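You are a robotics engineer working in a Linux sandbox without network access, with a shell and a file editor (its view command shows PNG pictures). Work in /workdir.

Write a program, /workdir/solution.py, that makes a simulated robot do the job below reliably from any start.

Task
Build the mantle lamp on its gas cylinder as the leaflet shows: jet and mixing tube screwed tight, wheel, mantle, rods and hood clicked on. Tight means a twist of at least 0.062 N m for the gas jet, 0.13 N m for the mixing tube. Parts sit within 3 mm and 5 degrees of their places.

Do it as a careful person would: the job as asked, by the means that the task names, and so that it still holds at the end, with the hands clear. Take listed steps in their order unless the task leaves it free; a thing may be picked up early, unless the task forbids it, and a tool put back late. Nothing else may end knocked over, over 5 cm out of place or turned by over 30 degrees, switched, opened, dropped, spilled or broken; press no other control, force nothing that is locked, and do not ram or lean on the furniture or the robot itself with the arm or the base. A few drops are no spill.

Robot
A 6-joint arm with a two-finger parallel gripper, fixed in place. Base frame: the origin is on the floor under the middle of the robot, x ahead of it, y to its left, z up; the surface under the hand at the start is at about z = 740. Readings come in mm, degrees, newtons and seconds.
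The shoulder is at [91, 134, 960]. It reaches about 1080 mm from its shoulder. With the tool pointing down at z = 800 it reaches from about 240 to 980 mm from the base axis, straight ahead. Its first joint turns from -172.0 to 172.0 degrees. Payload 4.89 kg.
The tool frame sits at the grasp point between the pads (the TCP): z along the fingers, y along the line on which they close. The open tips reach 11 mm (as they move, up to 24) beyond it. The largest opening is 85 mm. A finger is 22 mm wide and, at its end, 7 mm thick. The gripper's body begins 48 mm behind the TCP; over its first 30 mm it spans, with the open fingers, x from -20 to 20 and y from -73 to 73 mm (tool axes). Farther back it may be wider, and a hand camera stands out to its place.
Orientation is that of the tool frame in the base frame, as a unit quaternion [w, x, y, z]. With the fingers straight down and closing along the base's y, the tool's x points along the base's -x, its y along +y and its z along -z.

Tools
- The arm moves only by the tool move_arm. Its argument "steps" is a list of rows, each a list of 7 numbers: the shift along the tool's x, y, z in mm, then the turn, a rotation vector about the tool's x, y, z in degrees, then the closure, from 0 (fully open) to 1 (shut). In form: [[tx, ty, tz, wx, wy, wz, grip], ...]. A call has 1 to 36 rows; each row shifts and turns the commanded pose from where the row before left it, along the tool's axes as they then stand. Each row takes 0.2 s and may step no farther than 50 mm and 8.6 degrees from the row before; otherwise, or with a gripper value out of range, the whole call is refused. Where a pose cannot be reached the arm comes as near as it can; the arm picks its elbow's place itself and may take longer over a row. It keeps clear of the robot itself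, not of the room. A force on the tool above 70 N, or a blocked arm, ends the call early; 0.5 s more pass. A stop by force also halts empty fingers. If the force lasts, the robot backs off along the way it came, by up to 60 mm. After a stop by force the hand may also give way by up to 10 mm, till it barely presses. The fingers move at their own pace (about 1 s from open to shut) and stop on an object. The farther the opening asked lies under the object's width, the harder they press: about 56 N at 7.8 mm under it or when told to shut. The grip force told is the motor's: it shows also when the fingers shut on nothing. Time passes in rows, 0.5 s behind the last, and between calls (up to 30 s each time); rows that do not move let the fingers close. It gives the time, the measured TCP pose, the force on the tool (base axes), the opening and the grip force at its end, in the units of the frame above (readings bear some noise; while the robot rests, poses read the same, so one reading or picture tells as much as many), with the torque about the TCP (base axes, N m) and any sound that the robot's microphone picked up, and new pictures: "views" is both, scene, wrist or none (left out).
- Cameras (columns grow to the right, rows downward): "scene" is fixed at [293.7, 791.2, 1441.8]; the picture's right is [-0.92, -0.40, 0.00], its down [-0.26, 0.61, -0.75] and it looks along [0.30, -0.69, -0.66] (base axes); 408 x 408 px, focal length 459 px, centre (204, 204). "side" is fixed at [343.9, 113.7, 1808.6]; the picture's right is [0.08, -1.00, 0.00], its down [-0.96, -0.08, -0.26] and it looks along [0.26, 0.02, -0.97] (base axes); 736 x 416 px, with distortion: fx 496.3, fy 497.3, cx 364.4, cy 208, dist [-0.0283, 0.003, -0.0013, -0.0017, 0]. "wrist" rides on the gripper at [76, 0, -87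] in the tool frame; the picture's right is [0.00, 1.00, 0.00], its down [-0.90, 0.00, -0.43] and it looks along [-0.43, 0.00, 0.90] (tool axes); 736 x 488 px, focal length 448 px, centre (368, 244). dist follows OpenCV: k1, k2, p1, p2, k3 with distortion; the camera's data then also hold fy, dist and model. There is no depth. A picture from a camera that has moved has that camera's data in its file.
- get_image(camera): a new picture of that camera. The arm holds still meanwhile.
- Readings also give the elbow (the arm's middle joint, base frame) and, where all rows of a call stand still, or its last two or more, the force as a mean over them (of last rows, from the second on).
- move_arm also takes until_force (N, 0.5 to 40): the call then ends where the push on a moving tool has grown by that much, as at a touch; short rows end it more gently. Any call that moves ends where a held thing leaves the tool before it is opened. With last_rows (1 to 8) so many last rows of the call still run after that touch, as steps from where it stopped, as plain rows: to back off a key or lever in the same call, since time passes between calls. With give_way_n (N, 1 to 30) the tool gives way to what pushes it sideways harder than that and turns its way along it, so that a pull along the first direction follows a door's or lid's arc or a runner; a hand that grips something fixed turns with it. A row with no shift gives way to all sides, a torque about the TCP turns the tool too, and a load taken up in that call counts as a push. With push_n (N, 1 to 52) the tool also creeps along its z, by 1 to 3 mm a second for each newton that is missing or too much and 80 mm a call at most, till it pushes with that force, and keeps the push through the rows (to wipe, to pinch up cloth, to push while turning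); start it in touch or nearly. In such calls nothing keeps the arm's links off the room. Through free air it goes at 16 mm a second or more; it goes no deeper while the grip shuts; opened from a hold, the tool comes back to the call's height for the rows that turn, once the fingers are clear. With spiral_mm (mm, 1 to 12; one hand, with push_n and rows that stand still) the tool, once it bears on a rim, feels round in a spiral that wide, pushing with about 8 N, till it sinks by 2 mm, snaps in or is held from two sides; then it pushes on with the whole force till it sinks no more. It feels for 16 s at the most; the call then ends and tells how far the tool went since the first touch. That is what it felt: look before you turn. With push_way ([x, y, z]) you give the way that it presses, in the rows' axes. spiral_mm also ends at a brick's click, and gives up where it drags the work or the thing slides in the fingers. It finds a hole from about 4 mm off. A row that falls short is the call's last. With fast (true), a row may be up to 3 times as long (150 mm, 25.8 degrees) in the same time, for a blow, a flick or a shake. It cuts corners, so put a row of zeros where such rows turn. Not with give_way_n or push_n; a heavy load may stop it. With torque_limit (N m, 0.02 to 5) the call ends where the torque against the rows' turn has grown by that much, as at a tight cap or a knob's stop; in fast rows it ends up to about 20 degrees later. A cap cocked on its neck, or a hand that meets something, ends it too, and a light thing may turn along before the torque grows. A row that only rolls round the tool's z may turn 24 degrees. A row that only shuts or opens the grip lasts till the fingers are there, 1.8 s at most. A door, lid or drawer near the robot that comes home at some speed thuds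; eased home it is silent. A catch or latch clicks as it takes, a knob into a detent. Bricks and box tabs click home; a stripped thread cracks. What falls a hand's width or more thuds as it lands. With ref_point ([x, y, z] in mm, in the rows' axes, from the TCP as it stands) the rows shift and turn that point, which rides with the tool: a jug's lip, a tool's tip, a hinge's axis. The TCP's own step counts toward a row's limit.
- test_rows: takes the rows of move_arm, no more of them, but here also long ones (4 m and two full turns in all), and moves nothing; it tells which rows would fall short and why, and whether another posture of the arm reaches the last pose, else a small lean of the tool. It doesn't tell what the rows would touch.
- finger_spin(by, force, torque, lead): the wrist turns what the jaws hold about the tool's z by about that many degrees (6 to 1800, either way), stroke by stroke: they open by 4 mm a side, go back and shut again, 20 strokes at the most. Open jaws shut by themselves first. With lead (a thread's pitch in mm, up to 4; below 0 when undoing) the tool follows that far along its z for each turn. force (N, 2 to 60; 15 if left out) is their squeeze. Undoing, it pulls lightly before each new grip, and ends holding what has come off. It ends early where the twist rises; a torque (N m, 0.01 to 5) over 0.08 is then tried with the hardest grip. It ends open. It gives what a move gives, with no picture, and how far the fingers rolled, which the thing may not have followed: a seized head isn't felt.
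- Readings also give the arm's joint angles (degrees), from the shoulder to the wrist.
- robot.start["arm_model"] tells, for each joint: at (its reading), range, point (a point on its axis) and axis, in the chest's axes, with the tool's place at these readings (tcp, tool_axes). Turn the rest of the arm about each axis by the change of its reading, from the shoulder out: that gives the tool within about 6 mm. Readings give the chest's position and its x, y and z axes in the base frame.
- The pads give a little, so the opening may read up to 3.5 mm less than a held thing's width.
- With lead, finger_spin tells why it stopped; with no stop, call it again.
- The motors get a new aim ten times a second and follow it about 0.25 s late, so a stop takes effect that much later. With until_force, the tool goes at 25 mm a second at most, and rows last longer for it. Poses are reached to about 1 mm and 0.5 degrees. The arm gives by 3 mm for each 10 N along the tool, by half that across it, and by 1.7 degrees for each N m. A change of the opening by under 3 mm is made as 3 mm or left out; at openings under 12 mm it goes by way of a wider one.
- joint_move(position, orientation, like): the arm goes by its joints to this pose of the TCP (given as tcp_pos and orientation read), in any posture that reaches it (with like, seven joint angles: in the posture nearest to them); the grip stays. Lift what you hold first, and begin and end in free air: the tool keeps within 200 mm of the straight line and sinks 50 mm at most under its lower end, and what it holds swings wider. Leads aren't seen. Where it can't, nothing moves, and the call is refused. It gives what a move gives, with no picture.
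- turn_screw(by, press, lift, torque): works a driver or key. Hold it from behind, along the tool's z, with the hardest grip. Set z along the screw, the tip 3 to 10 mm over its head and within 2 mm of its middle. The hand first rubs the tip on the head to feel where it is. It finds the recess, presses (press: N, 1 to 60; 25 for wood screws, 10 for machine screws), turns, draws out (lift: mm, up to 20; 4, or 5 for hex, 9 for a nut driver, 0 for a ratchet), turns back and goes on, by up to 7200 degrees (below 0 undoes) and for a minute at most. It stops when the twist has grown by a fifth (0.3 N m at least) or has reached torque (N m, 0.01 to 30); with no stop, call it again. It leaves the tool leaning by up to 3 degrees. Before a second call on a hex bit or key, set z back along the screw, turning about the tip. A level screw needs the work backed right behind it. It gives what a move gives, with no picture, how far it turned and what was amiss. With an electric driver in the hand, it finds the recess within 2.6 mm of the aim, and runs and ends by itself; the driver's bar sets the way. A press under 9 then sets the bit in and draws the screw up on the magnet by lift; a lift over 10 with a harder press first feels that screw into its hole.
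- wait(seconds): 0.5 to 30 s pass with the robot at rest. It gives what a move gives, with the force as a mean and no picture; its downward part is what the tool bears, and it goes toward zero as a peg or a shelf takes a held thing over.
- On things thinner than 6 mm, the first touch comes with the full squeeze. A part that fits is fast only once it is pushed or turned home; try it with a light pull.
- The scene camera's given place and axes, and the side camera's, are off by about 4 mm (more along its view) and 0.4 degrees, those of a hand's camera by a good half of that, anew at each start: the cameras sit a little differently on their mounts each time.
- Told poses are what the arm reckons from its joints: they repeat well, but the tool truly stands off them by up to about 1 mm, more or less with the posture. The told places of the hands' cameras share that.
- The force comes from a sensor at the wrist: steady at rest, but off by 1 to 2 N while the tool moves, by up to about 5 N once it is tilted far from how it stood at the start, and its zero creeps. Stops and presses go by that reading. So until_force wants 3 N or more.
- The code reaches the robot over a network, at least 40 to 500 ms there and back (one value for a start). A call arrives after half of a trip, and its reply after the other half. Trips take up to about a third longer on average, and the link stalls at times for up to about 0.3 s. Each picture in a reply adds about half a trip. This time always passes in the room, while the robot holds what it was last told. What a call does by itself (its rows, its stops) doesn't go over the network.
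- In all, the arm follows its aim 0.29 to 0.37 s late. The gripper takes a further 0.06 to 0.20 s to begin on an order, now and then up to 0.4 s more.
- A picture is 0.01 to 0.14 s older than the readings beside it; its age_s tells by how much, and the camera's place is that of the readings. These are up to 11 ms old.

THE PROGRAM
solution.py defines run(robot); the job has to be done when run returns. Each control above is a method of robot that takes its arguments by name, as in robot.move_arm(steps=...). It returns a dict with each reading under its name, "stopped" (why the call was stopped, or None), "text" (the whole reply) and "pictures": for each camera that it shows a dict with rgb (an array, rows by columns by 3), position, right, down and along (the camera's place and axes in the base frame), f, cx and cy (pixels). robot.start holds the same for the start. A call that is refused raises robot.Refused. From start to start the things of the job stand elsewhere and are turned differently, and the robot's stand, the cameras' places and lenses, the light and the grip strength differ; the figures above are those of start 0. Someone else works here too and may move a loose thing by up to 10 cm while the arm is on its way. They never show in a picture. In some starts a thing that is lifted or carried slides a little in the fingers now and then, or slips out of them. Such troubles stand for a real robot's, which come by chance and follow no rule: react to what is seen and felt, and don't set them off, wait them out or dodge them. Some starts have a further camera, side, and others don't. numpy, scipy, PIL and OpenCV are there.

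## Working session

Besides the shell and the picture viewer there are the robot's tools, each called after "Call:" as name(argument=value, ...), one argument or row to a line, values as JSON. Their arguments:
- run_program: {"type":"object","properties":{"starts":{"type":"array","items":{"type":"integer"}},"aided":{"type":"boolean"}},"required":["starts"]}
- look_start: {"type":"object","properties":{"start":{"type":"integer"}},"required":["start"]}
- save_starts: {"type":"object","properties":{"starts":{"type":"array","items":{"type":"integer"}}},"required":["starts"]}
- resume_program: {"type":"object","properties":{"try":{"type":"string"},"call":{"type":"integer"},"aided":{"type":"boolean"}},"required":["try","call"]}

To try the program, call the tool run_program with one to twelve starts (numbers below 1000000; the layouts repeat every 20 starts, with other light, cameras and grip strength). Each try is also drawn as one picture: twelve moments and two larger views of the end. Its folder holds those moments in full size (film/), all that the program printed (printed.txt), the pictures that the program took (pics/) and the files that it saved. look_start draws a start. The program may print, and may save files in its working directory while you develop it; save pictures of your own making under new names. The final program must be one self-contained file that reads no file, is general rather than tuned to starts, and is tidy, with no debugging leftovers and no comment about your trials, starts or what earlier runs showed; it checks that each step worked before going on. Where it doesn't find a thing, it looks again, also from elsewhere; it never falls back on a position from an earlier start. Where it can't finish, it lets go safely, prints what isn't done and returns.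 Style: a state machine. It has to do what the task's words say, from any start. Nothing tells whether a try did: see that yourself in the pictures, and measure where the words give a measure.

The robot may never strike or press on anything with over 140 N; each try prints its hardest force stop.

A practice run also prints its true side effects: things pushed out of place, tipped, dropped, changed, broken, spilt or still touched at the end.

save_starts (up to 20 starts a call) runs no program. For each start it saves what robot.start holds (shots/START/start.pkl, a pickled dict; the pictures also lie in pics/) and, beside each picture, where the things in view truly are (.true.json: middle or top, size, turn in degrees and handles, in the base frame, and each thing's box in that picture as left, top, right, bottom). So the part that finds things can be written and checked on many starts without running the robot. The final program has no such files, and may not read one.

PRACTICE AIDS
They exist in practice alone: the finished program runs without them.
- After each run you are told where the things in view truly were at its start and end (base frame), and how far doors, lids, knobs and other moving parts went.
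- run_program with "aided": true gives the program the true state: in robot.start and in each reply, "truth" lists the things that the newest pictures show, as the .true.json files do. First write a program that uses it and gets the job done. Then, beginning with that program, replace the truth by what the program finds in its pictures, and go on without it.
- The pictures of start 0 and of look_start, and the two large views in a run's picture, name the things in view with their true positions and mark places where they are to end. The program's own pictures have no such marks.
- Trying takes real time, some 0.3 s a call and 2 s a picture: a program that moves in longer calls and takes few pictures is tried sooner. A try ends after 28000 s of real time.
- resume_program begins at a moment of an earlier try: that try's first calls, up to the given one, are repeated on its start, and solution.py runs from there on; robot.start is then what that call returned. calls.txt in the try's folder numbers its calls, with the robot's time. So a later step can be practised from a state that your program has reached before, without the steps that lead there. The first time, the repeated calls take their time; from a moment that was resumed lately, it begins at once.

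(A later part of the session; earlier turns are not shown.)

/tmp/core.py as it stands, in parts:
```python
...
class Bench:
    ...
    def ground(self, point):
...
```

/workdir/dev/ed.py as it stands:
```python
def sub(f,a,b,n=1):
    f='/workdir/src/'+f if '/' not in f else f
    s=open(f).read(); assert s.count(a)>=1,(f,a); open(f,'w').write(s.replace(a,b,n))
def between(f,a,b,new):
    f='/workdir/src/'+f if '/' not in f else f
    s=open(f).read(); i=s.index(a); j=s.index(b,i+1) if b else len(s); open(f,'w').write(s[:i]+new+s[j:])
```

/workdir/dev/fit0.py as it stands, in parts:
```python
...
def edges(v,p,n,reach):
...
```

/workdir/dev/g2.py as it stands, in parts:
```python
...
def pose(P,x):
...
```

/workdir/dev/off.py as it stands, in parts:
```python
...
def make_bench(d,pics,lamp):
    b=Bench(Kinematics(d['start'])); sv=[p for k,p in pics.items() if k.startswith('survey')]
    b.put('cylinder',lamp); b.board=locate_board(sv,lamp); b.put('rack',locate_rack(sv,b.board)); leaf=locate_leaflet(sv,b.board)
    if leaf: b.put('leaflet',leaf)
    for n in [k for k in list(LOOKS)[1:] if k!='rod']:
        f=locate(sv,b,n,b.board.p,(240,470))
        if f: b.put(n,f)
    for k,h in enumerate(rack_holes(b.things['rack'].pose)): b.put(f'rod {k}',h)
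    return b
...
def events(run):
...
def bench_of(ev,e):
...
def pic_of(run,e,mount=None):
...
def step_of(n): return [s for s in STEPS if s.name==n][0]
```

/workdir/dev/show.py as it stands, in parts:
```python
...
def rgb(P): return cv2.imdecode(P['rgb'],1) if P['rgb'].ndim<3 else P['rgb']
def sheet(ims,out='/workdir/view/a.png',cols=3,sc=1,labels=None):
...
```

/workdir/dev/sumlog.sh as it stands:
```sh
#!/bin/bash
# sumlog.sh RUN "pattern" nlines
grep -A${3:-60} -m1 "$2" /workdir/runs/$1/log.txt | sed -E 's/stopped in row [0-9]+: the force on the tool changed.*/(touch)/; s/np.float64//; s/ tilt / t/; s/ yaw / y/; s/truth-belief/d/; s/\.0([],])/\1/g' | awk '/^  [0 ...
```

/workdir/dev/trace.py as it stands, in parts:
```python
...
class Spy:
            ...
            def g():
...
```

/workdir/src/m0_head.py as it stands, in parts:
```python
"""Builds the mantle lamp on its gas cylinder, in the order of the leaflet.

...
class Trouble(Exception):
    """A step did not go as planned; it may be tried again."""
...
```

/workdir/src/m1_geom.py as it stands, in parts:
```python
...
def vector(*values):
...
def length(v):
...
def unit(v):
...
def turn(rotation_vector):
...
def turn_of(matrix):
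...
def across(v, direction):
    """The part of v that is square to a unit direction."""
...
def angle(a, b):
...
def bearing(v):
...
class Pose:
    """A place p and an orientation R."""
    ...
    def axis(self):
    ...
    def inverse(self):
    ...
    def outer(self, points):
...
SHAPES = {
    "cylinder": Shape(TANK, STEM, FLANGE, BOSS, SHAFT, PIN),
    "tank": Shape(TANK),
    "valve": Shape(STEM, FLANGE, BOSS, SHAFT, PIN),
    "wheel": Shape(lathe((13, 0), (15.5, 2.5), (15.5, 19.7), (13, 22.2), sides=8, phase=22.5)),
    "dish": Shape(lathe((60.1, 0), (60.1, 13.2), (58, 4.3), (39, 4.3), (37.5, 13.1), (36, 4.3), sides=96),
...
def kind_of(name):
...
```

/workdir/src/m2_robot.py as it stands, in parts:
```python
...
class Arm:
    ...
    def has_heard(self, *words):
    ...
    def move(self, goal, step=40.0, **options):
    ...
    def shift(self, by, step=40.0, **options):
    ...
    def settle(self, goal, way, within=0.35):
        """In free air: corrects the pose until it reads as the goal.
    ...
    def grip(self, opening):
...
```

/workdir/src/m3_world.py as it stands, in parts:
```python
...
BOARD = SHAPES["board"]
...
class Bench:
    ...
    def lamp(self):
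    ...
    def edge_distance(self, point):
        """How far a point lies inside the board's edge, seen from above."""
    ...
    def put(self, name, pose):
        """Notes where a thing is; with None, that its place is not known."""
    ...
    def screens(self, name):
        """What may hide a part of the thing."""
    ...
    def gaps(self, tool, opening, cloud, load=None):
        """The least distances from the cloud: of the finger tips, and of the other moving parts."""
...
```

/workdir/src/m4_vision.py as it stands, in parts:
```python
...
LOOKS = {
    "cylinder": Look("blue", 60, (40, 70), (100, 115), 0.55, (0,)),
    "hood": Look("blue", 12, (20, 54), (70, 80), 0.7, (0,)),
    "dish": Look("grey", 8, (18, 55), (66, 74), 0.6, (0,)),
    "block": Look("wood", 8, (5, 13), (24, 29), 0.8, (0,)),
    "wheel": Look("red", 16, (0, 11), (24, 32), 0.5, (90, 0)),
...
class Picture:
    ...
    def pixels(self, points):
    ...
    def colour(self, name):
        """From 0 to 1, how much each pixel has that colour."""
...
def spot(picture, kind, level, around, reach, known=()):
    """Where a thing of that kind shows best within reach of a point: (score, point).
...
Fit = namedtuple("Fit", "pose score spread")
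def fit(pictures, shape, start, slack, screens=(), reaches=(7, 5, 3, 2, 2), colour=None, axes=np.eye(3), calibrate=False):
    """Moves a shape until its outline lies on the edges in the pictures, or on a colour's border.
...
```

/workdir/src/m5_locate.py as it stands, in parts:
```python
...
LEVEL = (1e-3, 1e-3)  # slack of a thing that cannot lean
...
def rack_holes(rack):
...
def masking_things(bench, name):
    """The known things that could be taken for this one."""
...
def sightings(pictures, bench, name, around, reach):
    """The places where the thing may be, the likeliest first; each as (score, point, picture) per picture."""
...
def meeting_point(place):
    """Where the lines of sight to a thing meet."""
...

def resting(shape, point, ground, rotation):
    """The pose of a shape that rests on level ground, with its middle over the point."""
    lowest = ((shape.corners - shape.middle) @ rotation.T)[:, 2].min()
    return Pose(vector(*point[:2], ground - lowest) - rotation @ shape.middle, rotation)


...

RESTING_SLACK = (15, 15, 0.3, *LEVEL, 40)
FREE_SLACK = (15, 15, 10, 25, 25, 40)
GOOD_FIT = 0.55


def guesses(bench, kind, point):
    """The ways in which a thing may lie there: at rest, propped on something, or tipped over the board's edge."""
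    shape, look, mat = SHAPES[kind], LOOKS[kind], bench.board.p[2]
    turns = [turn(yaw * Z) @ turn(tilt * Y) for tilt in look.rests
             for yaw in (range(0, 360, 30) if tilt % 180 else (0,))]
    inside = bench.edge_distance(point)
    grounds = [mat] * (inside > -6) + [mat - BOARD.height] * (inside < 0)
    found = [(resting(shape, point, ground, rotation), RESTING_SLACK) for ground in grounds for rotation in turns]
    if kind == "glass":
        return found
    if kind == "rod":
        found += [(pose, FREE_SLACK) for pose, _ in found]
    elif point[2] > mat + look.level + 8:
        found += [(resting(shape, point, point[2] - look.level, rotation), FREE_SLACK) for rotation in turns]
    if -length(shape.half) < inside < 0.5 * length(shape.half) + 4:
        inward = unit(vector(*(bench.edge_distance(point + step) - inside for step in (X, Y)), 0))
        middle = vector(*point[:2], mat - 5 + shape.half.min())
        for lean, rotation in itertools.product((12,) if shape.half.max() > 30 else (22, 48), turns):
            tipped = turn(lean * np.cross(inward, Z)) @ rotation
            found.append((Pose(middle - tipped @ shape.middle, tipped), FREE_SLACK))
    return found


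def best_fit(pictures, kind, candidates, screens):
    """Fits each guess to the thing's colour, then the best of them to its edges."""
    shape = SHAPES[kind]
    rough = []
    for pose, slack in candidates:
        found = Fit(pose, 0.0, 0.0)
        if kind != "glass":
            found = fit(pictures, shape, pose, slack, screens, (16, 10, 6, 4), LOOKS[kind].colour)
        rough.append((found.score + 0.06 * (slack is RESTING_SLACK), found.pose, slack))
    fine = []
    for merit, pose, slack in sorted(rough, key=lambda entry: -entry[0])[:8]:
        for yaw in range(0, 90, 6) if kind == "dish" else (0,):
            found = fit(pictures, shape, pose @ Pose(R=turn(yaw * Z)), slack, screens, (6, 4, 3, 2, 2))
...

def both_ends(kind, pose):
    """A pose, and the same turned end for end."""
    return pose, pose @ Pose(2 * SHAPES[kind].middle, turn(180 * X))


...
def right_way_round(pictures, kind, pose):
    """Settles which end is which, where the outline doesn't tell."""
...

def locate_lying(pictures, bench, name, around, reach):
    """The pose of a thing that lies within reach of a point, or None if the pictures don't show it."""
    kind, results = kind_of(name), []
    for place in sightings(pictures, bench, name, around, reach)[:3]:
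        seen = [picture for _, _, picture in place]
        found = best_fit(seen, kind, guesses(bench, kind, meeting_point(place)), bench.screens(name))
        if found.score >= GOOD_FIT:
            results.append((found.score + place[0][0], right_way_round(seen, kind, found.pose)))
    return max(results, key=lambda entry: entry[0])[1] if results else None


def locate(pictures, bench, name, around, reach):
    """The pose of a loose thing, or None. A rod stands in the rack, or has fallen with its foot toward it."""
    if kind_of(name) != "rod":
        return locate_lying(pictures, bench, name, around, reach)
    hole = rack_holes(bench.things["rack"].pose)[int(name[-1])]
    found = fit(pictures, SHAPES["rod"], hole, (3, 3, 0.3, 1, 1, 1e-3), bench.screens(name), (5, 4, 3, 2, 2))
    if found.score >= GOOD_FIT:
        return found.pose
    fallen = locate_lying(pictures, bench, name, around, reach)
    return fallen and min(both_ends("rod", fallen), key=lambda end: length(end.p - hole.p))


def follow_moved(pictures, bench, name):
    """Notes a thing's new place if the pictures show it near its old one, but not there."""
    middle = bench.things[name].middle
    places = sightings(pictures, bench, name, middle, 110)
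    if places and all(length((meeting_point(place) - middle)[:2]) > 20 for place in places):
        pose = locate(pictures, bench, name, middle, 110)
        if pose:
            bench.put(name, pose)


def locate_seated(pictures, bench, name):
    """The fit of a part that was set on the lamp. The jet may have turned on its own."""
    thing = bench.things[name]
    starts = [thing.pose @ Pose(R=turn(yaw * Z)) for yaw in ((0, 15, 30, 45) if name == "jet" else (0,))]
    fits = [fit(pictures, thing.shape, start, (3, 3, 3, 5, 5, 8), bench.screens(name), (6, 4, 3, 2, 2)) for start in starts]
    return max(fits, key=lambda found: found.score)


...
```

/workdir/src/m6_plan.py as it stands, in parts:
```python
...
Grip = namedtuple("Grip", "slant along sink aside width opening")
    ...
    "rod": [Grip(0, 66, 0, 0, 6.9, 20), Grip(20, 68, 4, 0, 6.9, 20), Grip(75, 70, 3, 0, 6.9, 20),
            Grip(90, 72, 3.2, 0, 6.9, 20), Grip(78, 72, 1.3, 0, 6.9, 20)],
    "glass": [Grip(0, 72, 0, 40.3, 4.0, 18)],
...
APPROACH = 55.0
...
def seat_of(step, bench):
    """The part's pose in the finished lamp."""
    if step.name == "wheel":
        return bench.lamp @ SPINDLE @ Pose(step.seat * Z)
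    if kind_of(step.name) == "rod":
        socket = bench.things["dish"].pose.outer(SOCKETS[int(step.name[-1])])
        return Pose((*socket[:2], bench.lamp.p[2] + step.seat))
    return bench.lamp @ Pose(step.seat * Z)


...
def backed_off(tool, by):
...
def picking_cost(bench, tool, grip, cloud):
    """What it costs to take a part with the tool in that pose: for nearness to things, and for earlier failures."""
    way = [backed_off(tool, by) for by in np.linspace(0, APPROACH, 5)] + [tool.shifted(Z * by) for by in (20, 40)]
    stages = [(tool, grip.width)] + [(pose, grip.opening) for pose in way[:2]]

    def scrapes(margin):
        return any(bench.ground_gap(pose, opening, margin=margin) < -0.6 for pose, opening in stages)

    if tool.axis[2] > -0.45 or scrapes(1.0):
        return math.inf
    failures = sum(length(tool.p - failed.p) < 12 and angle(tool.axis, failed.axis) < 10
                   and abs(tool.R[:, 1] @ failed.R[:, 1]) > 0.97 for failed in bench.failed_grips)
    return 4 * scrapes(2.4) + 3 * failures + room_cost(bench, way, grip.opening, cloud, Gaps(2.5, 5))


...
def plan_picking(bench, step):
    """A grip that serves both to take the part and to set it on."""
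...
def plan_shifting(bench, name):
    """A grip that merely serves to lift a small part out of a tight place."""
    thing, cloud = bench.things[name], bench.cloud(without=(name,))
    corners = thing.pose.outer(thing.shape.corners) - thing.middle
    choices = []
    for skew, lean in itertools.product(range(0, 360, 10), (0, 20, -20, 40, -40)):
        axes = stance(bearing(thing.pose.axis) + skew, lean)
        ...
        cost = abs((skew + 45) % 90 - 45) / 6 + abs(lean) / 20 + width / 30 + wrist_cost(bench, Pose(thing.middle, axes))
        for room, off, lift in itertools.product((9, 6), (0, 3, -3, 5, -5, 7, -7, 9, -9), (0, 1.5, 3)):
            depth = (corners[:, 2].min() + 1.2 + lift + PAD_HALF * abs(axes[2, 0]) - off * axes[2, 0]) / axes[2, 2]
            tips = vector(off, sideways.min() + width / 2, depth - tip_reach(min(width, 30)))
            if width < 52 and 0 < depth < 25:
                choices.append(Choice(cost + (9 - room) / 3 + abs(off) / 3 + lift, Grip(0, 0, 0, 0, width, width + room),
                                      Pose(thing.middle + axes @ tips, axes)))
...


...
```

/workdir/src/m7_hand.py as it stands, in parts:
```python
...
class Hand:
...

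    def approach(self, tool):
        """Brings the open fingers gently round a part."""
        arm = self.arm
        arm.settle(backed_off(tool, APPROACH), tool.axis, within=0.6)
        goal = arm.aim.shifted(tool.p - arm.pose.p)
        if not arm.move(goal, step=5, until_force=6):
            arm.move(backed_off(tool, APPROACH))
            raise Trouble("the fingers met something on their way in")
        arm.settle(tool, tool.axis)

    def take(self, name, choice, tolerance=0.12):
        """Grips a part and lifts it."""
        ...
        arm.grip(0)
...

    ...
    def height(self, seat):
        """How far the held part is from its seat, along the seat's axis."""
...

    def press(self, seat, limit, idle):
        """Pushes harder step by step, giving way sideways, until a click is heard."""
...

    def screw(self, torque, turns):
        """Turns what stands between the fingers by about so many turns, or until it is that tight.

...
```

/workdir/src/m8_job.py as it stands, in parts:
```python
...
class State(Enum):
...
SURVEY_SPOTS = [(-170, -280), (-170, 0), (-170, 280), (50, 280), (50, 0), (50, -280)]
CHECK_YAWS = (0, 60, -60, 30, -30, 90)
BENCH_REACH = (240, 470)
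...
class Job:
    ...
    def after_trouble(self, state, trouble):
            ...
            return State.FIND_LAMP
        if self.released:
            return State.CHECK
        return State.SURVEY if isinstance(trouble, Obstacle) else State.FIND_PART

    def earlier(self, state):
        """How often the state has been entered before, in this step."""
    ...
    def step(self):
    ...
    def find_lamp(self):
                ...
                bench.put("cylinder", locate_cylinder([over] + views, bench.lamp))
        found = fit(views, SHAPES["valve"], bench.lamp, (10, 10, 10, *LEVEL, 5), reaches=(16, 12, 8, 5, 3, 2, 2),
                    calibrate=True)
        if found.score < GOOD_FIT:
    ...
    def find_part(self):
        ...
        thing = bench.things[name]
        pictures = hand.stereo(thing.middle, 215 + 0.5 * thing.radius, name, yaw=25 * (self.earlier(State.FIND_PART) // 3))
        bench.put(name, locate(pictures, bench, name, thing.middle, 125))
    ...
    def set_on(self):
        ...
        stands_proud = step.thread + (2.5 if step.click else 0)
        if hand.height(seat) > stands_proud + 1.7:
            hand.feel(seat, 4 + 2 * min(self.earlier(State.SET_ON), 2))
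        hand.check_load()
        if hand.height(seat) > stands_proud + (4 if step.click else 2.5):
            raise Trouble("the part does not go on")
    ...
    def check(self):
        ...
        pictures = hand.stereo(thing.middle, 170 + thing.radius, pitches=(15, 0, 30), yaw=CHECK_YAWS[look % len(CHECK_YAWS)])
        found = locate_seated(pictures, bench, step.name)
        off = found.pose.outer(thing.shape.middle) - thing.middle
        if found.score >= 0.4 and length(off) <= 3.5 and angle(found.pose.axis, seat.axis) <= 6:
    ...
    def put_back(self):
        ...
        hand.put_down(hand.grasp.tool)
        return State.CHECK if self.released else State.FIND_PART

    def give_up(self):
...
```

```bash
cd /workdir/dev && cat > v14.py <<'EOF'
from off import *
ims=[]
for run,ns,c in (('025_start0',(308,309),(716,449,754)),('025_start2',(309,310),(604,363,755)),('025_start5',(348,349),(616,150,754)),('025_start9',(334,335),(664,397,817)),('025_start13',(153,154),(516,157,768)),('025_start0',(339,340),(730,205,926))):
    ev=events(run); es=[e for e in ev if e['kind']=='pic' and e['n'] in ns]; c=np.array(c,float); b=bench_of(ev,es[0]); name=es[0]['step']
    pics=[pic_of(run,e) for e in es]; known=masking_things(b,name)
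    print(run,name,[(round(s,2),(p-c).round()) for s,p in (spot(p,kind_of(name),b.level,c,30,known) for p in pics)])
    if c[2]>900: continue
    for p in pics:
        u=np.clip(p.pixels(c).astype(int),110,np.array(p.size)-110); sl=np.s_[u[1]-110:u[1]+110,u[0]-110:u[0]+110]
        ims+= [p.rgb[sl].astype(np.uint8),(p.colour(LOOKS[kind_of(name)].colour)[sl]*255).astype(np.uint8)]
sheet(ims,cols=4,sc=1)
EOF
python v14.py
```

```text
025_start0 rod 2 [(0.94, array([-5.,  2.,  7.])), (0.94, array([-1., -2.,  7.]))]
025_start2 rod 1 [(0.6, array([-5., 26.,  7.])), (0.88, array([-2.,  1.,  7.]))]
025_start5 rod 0 [(0.89, array([-3.,  3.,  7.])), (0.89, array([-1., -4.,  7.]))]
025_start9 rod 2 [(0.33, array([ 20., -24., -56.])), (0.6, array([ 21.,  27., -56.]))]
025_start13 tube [(0.85, array([-2., -9., -3.])), (0.88, array([-2., -5., -3.]))]
025_start0 rod 2 [(0.0, array([  -1.,   -1., -165.])), (0.0, array([  -1.,   -1., -165.]))]
```

View /workdir/view/a.png

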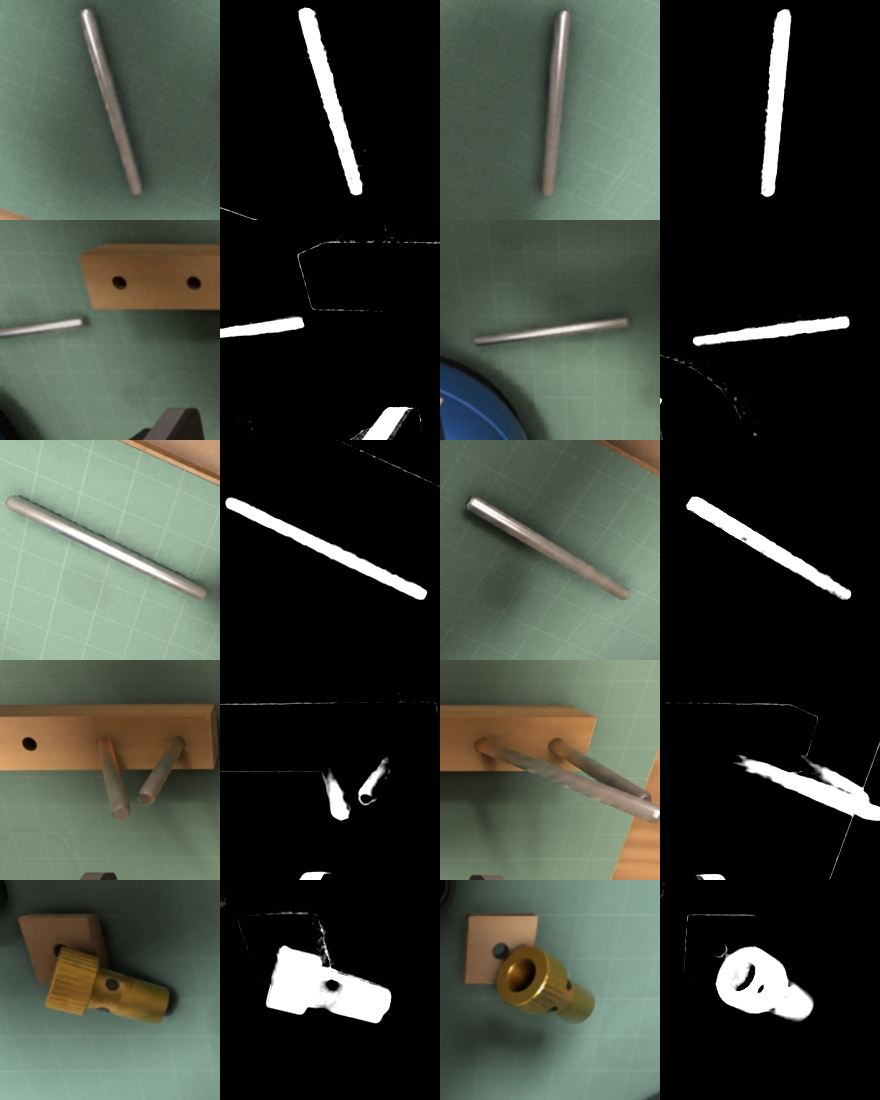

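```bash
cd /workdir/dev && cat > v15.py <<'EOF'
from off import *
for run,ns,c in (('025_start0',(308,309),(716,449,754)),('025_start2',(309,310),(604,363,755)),('025_start5',(348,349),(616,150,754))):
    ev=events(run); es=[e for e in ev if e['kind']=='pic' and e['n'] in ns]; c=np.array(c,float); b=bench_of(ev,es[0]); name=es[0]['step']
    pics=[pic_of(run,e) for e in es]; sh=SHAPES['rod']; R=[]
    for yaw in range(0,180,4):
        p=resting(sh,c,b.level,turn(yaw*Z)@turn(90*Y)); f=fit(pics,sh,p,RESTING_SLACK,b.screens(name),(6,4,3,2,2)); g=fit(pics,sh,p,RESTING_SLACK,b.screens(name),(16,10,6,4),'grey')
        R.append((round(f.score,2),yaw,(f.pose.outer(sh.middle)-c).round(1),round(g.score,2),round(bearing(g.pose.axis))))
    best=max(R,key=lambda r:r[0]); print(run,best,[(r[1],r[3],r[4]) for r in R if abs(r[1]-best[1])<=16])
    f=fit(pics,sh,resting(sh,c,b.level,turn(best[1]*Z)@turn(90*Y)),FREE_SLACK,b.screens(name),(6,4,3,2,2)); print('   free',round(f.score,2),f.pose.outer(sh.middle)-c,angle(f.pose.axis,Z))
EOF
python v15.py
```

```text
025_start0 (0.54, 28, array([-1.3,  1.1,  0.3]), 0.95, 30) [(12, 0.95, 30), (16, 0.96, 30), (20, 0.95, 30), (24, 0.95, 30), (28, 0.95, 30), (32, 0.95, 30), (36, 0.95, 30), (40, 0.95, 30), (44, 0.95, 30)]
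   free 0.68 [-1.19  0.9   0.26] 89.89496430605061
025_start2 (0.53, 96, array([-1.4, -0.8, -0.1]), 0.94, 98) [(80, 0.93, 98), (84, 0.94, 98), (88, 0.94, 98), (92, 0.94, 98), (96, 0.94, 98), (100, 0.94, 98), (104, 0.94, 98), (108, 0.94, 98), (112, 0.94, 98)]
   free 0.38 [-1.11 -0.51  0.19] 95.32674403031031
025_start5 (0.68, 84, array([-0.2,  0.5, -2.2]), 0.87, 85) [(68, 0.87, 85), (72, 0.86, 85), (76, 0.87, 85), (80, 0.87, 85), (84, 0.87, 85), (88, 0.87, 85), (92, 0.87, 85), (96, 0.87, 85), (100, 0.86, 85)]
   free 0.88 [ 0.51  3.54 -4.43] 89.6723443157485
```

```bash
cd /workdir/dev && cat > v16.py <<'EOF'
from off import *
for run in sorted(glob.glob('/workdir/runs/02[245]_*')):
    run=run.split('/')[-1]; ev=events(run); last=None; out=[]
    for e in ev:
        if e['kind']=='pic':
            t=[t for t in e['truth'] if t['name'] in('cylinder','gas cylinder')]
            if t:
                v=(*t[0]['centre'][:2],t[0]['yaw'])
                if last and v!=last: out.append((e['n'],e['state'],e['step'],tuple(np.subtract(v,last).tolist())))
                last=v
    if out: print(run,out)
EOF
python v16.py; cd ..; dev/sumlog.sh 025_start8 "^SET_ON wheel" 14;  dev/sumlog.sh 025_start9 "INJECTED DROP wheel" 40
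```

```text
022_start9 [(343, 'CHECK', 'glass', (0.0, 1.0, 0.0))]
025_start15 [(62, 'CHECK', 'wheel', (0.0, 1.0, 0.0))]
025_start6 [(59, 'CHECK', 'wheel', (0.0, -2.0, 1.0)), (131, 'CHECK', 'ring', (0.0, 1.0, 0.0))]
025_start8 [(33, 'CHECK', 'wheel', (0.0, 1.0, -1.0)), (109, 'CHECK', 'jet', (1.0, 0.0, 0.0)), (183, 'FIND_PART', 'sleeve', (0.0, -1.0, 0.0))]
SET_ON wheel (call 23) 
    truth [688, 219, 860] t90 y-90.0 d [ 0.7 -0.1 -0.9]
  28 t84 move13 {'until_force': 4} p[695.  219.9 874.8] F[-0.3  0.3 -0.2] w28.8  STOP (touch)
    after lower h=8.5
  29 t93 move3 {'push_n': 8, 'spiral_mm': 4} p[703.5 221.6 875.3] F[-0.8  0.3 -1.1] w28.8  STOP stopped in row 3: it sank and bear
    after feel h=0.1
    after press h=0.1
  30 t94 move1  p[703.5 221.6 875.3] F[-0.6 -0.1 -0.8] w28.8  
  31 t95 move1  p[703.2 222.3 875.1] F[-0.3  0.4 -0.3] w44.8  
CHECK wheel (call 32) 
    INJECTED DROP wheel [652.7 120.5 890.5]
TROUBLE the part slipped out of the fingers
FIND_PART wheel (call 28) 
    truth [679, 173, 765] t90 y153.0 d [ 40.4 -56.6   0.4]
FIND_PART wheel (call 30) 
    truth [679, 173, 765] t90 y153.0 d [0.9 0.3 0. ]
SHIFT_PART wheel (call 32) 
    truth [679, 173, 765] t90 y153.0 d [0.7 0.3 0.6]
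  38 t104 move1  p[678.3 173.5 775.3] F[-0.3  0.2  0.8] w22.1  
  44 t119 move17 {'until_force': 3} p[ 694.9 -120.7  775.3] F[-0.3  0.3  1. ] w22.1  STOP (touch)
  45 t120 move1  p[ 694.9 -120.7  775.3] F[-0.7  0.4  0.6] w22.1  
  46 t121 move1  p[ 694.9 -120.7  775.3] F[0.  0.2 0.7] w34.9  
FIND_PART wheel (call 47) 
    truth [696, -120, 765] t90 y153.0 d [0.6 0.8 0.4]
PICK wheel (call 49) (90, array([0.1, 1. , 0. ]), (2.0))
    truth [696, -120, 765] t90 y153.0 d [0.1 0.5 0.3]
```

```bash
cd /workdir/dev && cat > v17.py <<'EOF'
from off import *
from collections import defaultdict
D=defaultdict(list)
for run in sorted(glob.glob('/workdir/runs/024_*'))+['025_start6','025_start8','025_start15']:
    run=run.split('/')[-1]; ev=events(run); G=defaultdict(list)
    for e in ev:
        if e['kind']=='pic' and e['state']=='CHECK': G[e['step']].append(e)
    for n,es in G.items():
        if n not in('wheel','dish','ring','jet','tube','mantle','glass'): continue
        b=bench_of(ev,es[0]); pics=[pic_of(run,e) for e in es[:2]]; r=[]
        for sh in ('valve','cylinder'):
            f=fit(pics,SHAPES[sh],b.lamp,(3,3,1e-3,*LEVEL,3),b.screens('cylinder'),(7,5,3,2,2)); r+=[f.score,*(f.pose.p-b.lamp.p)[:2],turn_of(f.pose.R@b.lamp.R.T)[2]]
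        if run.startswith('025'):
            if n in('wheel','ring'): print(run,n,np.array(r))
        else: D[n].append(r)
for n,r in D.items(): r=np.array(r); print(n,'min score',r[:,[0,4]].min(0),'max abs',np.abs(r[:,[1,2,3,5,6,7]]).max(0),'rms',np.sqrt((r[:,[1,2,3,5,6,7]]**2).mean(0)))
EOF
python v17.py; cd ..; cat runs/02[245]_*/log.txt | awk '/^SET_ON/{p=$2} /after lower/{l=$3} /after feel/{print p,l,$3}' | sort | awk '{a[$1]=a[$1]" "substr($2,3)">"substr($3,3)} END{for(k in a) print k,a[k]}'; cat runs/02[245]_*/log.txt | awk '/^SET_ON/{p=$2} /after lower/{n[p]++} END{for(k in n) printf "%s %d; ", k,n[k]}'
```

```text
025_start6 wheel [ 0.69  0.13 -1.82  1.23  0.48  1.18 -1.89  1.08]
025_start6 ring [ 0.5   0.18 -1.66 -2.46  0.46  0.07 -1.68 -2.5 ]
025_start8 wheel [ 0.61  0.26  1.08 -1.01  0.49  0.59  1.13 -0.63]
025_start8 ring [ 0.73  0.2   0.87 -0.74  0.61 -0.07  0.99 -0.66]
025_start15 wheel [ 0.63  0.   -0.02 -0.13  0.48  0.59 -0.14 -0.27]
025_start15 ring [ 0.78  0.31 -0.02 -0.3   0.65  0.04  0.2  -0.1 ]
wheel min score [0.56 0.42] max abs [0.43 0.38 0.26 1.19 0.42 0.28] rms [0.24 0.18 0.13 0.82 0.2  0.15]
dish min score [0.63 0.47] max abs [0.37 0.4  0.43 0.56 0.44 0.64] rms [0.2  0.22 0.24 0.42 0.26 0.28]
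ring min score [0.68 0.55] max abs [0.48 0.52 0.27 0.37 0.41 0.32] rms [0.27 0.24 0.15 0.22 0.19 0.15]
jet min score [0.47 0.52] max abs [0.55 0.55 0.62 0.51 0.42 1.72] rms [0.3  0.3  0.34 0.25 0.19 0.68]
tube min score [0.   0.59] max abs [0.01 1.45 1.13 1.   0.35 0.41] rms [0.01 0.64 0.64 0.67 0.17 0.17]
mantle min score [0.   0.58] max abs [0.   0.   0.   0.86 0.58 1.74] rms [0.   0.   0.   0.42 0.24 0.64]
glass min score [0.81 0.59] max abs [0.04 1.98 1.6  1.06 0.84 0.27] rms [0.02 1.1  0.82 0.74 0.29 0.16]
rod  10.8>0.7 4.9>-1.6 5.8>-0.7 6.0>-4.9 6.1>-0.0 6.2>0.2 6.7>0.1 8.1>-1.6
dish  3.6>-0.5
wheel  7.8>-0.9 8.5>0.1
ring  12.2>-0.1
jet  5.4>3.0 6.2>5.1
mantle  4.2>0.9 5.5>0.8 6.2>2.1
tube  17.0>2.7 20.3>3.4 6.4>2.9
glass  10.0>0.2 10.1>0.2
sleeve  1.8>1.6 2.0>0.4
rod 65; dish 21; wheel 21; jet 19; ring 21; mantle 18; glass 14; tube 18; hood 14; sleeve 18; 
```

```bash
cd /workdir && cat > /tmp/e.py <<'EOF'
import sys; sys.path.insert(0,'/workdir/dev')
from ed import *
between('m5_locate.py','RESTING_SLACK =','def both_ends','''RESTING_SLACK = (15, 15, 0.3, *LEVEL, 40)
FREE_SLACK = (15, 15, 10, 25, 25, 40)
GOOD_FIT = 0.55


def attitudes(tilts):
    return [turn(yaw * Z) @ turn(tilt * Y) for tilt in tilts for yaw in (range(0, 360, 30) if tilt % 180 else (0,))]


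def hanging(shape, point, rotation):
    """The pose of a shape with its middle at the point."""
    return Pose(point - rotation @ shape.middle, rotation)


def likely_poses(bench, kind, point):
    """How a thing may lie there, each with its slack: at rest, or tipped over the board's edge."""
    shape, turns, mat = SHAPES[kind], attitudes(LOOKS[kind].rests), bench.board.p[2]
    inside = bench.edge_distance(point)
    grounds = [mat] * (inside > -6) + [mat - BOARD.height] * (inside < 0)
    found = [(resting(shape, point, ground, rotation), RESTING_SLACK) for ground in grounds for rotation in turns]
    if -length(shape.half) < inside < 0.5 * length(shape.half) + 4 and kind != "glass":
        inward = unit(vector(*(bench.edge_distance(point + step) - inside for step in (X, Y)), 0))
        middle = vector(*point[:2], mat - 5 + shape.half.min())
        found += [(hanging(shape, middle, turn(lean * np.cross(inward, Z)) @ rotation), FREE_SLACK)
                  for lean in ((12,) if shape.half.max() > 30 else (22, 48)) for rotation in turns]
    return found


def tumbled_poses(kind, point):
    """How a thing may lie that is propped on another."""
    tilts = (0, 20) if SHAPES[kind].half[0] > 30 else (0, 30, 60, 90, 120, 150)
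    return [(hanging(SHAPES[kind], point, rotation), FREE_SLACK) for rotation in attitudes(tilts)]


def best_fit(pictures, kind, candidates, screens):
    """Fits each candidate to the thing's colour, then the best of them to its edges."""
    shape = SHAPES[kind]
    rough = []
    for pose, slack in candidates:
        found = Fit(pose, 0.0, 0.0)
        if kind != "glass":
            found = fit(pictures, shape, pose, slack, screens, (16, 10, 6, 4), LOOKS[kind].colour)
        rough.append((found.score + 0.06 * (slack is RESTING_SLACK), found, slack))
    rough.sort(key=lambda entry: -entry[0])
    if kind == "rod":  # its gleam has stronger edges than its outline
        return rough[0][1]
    fine = [(merit, fit(pictures, shape, found.pose @ Pose(R=turn(yaw * Z)), slack, screens, (6, 4, 3, 2, 2)))
            for merit, found, slack in rough[:8] for yaw in range(0, 90, 6 if kind == "dish" else 90)]
    return max(fine, key=lambda entry: entry[1].score + 0.5 * entry[0])[1]


''')
between('m5_locate.py','def locate_lying','def follow_moved','''def locate_lying(pictures, bench, name, around, reach):
    """The pose of a thing that lies within reach of a point, or None if the pictures don't show it."""
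    kind, screens, results = kind_of(name), bench.screens(name), []
    for place in sightings(pictures, bench, name, around, reach)[:3]:
        seen = pictures if kind == "rod" else [picture for _, _, picture in place]
        point = meeting_point(place)
        found = best_fit(seen, kind, likely_poses(bench, kind, point), screens)
        if found.score < 0.7 and len(place) > 1 and kind != "glass":
            tumbled = best_fit(seen, kind, tumbled_poses(kind, point), screens)
            found = tumbled if tumbled.score > found.score + 0.1 else found
        if found.score >= GOOD_FIT:
            results.append((found.score + place[0][0], right_way_round(seen, kind, found.pose)))
    return max(results, key=lambda entry: entry[0])[1] if results else None


def locate_rod(pictures, bench, name, around, reach):
    """A rod stands in its hole, has fallen with its foot toward where that was, or is stuck in the hole's mouth."""
    shape, screens = SHAPES["rod"], bench.screens(name)
    hole = rack_holes(bench.things["rack"].pose)[int(name[-1])]
    upright = fit(pictures, shape, hole, (3, 3, 0.3, 1, 1, 1e-3), screens, (5, 4, 3, 2, 2))
    if upright.score >= GOOD_FIT:
        return upright.pose
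    fallen = locate_lying(pictures, bench, name, around, reach)
    if fallen:
        foot = bench.things[name].pose.p if name in bench.things else hole.p
        return min(both_ends("rod", fallen), key=lambda end: length(end.p - foot))
    stuck = max((fit(pictures, shape, hole @ Pose(20 * Z, rotation), (2, 2, 6, 8, 8, 1e-3), screens, (10, 7, 5, 3, 2))
                 for rotation in attitudes((10, 22))), key=lambda found: found.score)
    return stuck.pose if stuck.score >= GOOD_FIT else None


def locate(pictures, bench, name, around, reach):
    """The pose of a loose thing, or None."""
    return (locate_rod if kind_of(name) == "rod" else locate_lying)(pictures, bench, name, around, reach)


''')
sub('m5_locate.py','''    return Pose(vector(*point[:2], ground - lowest) - rotation @ shape.middle, rotation)''','''    return hanging(shape, vector(*point[:2], ground - lowest), rotation)''')
s=open('/workdir/src/m5_locate.py').read(); i=s.index('def hanging('); j=s.index('def likely_poses'); h=s[i:j]; s=s[:i]+s[j:]; k=s.index('def resting('); open('/workdir/src/m5_locate.py','w').write(s[:k]+h+s[k:])
sub('m6_plan.py','Grip(78, 72, 1.3, 0, 6.9, 20)],','Grip(78, 72, 1.2, 0, 6.9, 20), Grip(68, 72, -0.7, 0, 6.9, 20)],')
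sub('m6_plan.py','''    if tool.axis[2] > -0.45 or scrapes(1.0):
''','''    if tool.axis[2] > -0.45 or scrapes(1.0) or bench.gaps(tool, grip.width, cloud).tips < 1:
''')
sub('m6_plan.py','(0, 1.5, 3)):','(0, 1.5, 3, 6, 10)):')
sub('m6_plan.py','corners[:, 2].min() + 1.2 + lift','corners[:, 2].min() + 0.7 + lift')
sub('m6_plan.py','0 < depth < 25','1 < depth < 25')
sub('m6_plan.py','abs(off) / 3 + lift,','abs(off) / 3 + lift / 2 + 6 / depth,')
between('m7_hand.py','    def approach(','    def take(','''    def approach(self, tool):
        """Brings the open fingers gently round a part. At the very end they may touch the ground."""
        arm = self.arm
        arm.settle(backed_off(tool, APPROACH), tool.axis, within=0.6)
        if arm.shift(tool.p - arm.pose.p, step=5, until_force=6):
            arm.settle(tool, tool.axis)
        elif (tool.p - arm.pose.p) @ tool.axis > 2:
            arm.move(backed_off(tool, APPROACH))
            raise Trouble("the fingers met something on their way in")

''')
between('m7_hand.py','    def press(','    def screw(','''    def press(self, seat, limit, idle, stride=2.0):
        """Pushes harder stride by stride, giving way sideways, up to the limit or until a click is heard."""
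        arm = self.arm
        while not arm.has_heard("snap", "click") and (arm.force - idle) @ seat.axis < limit and self.height(seat) > -6:
            if not arm.shift(0.1 * across(arm.force - idle, seat.axis) - stride * seat.axis):
                break
        return arm.has_heard("snap", "click")

''')
sub('m8_job.py','''        if hand.height(seat) > stands_proud + 1.7:
''','''        if hand.height(seat) > stands_proud + 1.7:
            hand.press(seat, 7, idle, stride=1.2)
        if hand.height(seat) > stands_proud + 1.7 and not arm.has_heard("snap", "click"):
''')
sub('m8_job.py','yaw=25 * (self.earlier(State.FIND_PART) // 3))','yaw=LOOK_YAWS[self.earlier(State.FIND_PART) // 2 % len(LOOK_YAWS)])')
sub('m8_job.py','CHECK_YAWS','LOOK_YAWS',9)
sub('m8_job.py','''        found = locate_seated(pictures, bench, step.name)
''','''        if step.name == "wheel":
            follow_lamp(pictures, bench)
            thing = bench.things[step.name]
        found = locate_seated(pictures, bench, step.name)
''')
sub('m8_job.py','''        return State.CHECK if self.released else State.FIND_PART
''','''        if self.released:
            return State.CHECK
        return State.FIND_LAMP if self.step.name == "wheel" else State.FIND_PART  # its push may have moved the lamp
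''')
sub('m5_locate.py','def locate_seated(','''def follow_lamp(pictures, bench):
    """Notes the cylinder's new place if pushing the wheel on has moved it."""
    found = fit(pictures, SHAPES["valve"], bench.lamp, (3, 3, 1e-3, *LEVEL, 3), bench.screens("cylinder"))
    if found.score >= 0.5 and length(found.pose.p - bench.lamp.p) > 0.7:
        bench.put("wheel", found.pose @ bench.lamp.inverse() @ bench.things["wheel"].pose)
        bench.put("cylinder", found.pose)


def locate_seated(''')
sub('m8_job.py','found = fit(views, SHAPES["valve"], bench.lamp, (10, 10, 10, *LEVEL, 5), reaches=(16, 12, 8, 5, 3, 2, 2),\n                    calibrate=True)','found = fit(views, SHAPES["valve"], bench.lamp, (10, 10, 10, *LEVEL, 5), reaches=(16, 12, 8, 5, 3, 2, 2),\n                    calibrate=True)')
EOF
python /tmp/e.py; cd dev; cat > v18.py <<'EOF'
from off import *
for run,ns,c in (('025_start0',(308,309),(716,449,754)),('025_start2',(309,310),(604,363,755)),('025_start5',(348,349),(616,150,754)),('025_start5',(561,562),(817,351,755)),('025_start9',(334,335),(664,397,817)),('025_start13',(153,154),(516,157,768)),('025_start13',(161,162),(516,157,768))):
    ev=events(run); es=[e for e in ev if e['kind']=='pic' and e['n'] in ns]; c=np.array(c,float); b=bench_of(ev,es[0]); name=es[0]['step']
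    pics=[pic_of(run,e) for e in es]; t=time.time(); f=locate(pics,b,name,b.things[name].middle,125); msg=''
    if f:
        b.put(name,f); pl=plan_picking(b,step_of(name)); sh=None if pl else plan_shifting(b,name); msg=(b.things[name].middle-c,round(angle(f.axis,Z)),pl and (pl.grip.slant,round(float(pl.cost),1)),sh and round(float(sh.cost),1))
    print(run,name,msg,round(time.time()-t,1))
EOF
python v18.py
```

```text
025_start0 rod 2 (array([-1.24,  1.11,  0.9 ]), 90, (78, 8.2), None) 1.6
025_start2 rod 1 (array([ 0.64, -0.6 ,  0.23]), 90, None, 4.9) 2.0
025_start5 rod 0 (array([-0.31,  0.47,  0.39]), 90, (78, 6.9), None) 1.6
025_start5 rod 3 (array([ 0.04,  0.29, -0.79]), 90, None, 2.7) 1.7
025_start9 rod 2 (array([ 0.79, -0.65, -1.71]), 22, (75, 5.0), None) 2.3
025_start13 tube (array([0.56, 0.38, 0.07]), 116, None, 1.5) 1.8
025_start13 tube (array([ 0.56,  0.45, -0.23]), 116, None, 2.1) 1.7
```

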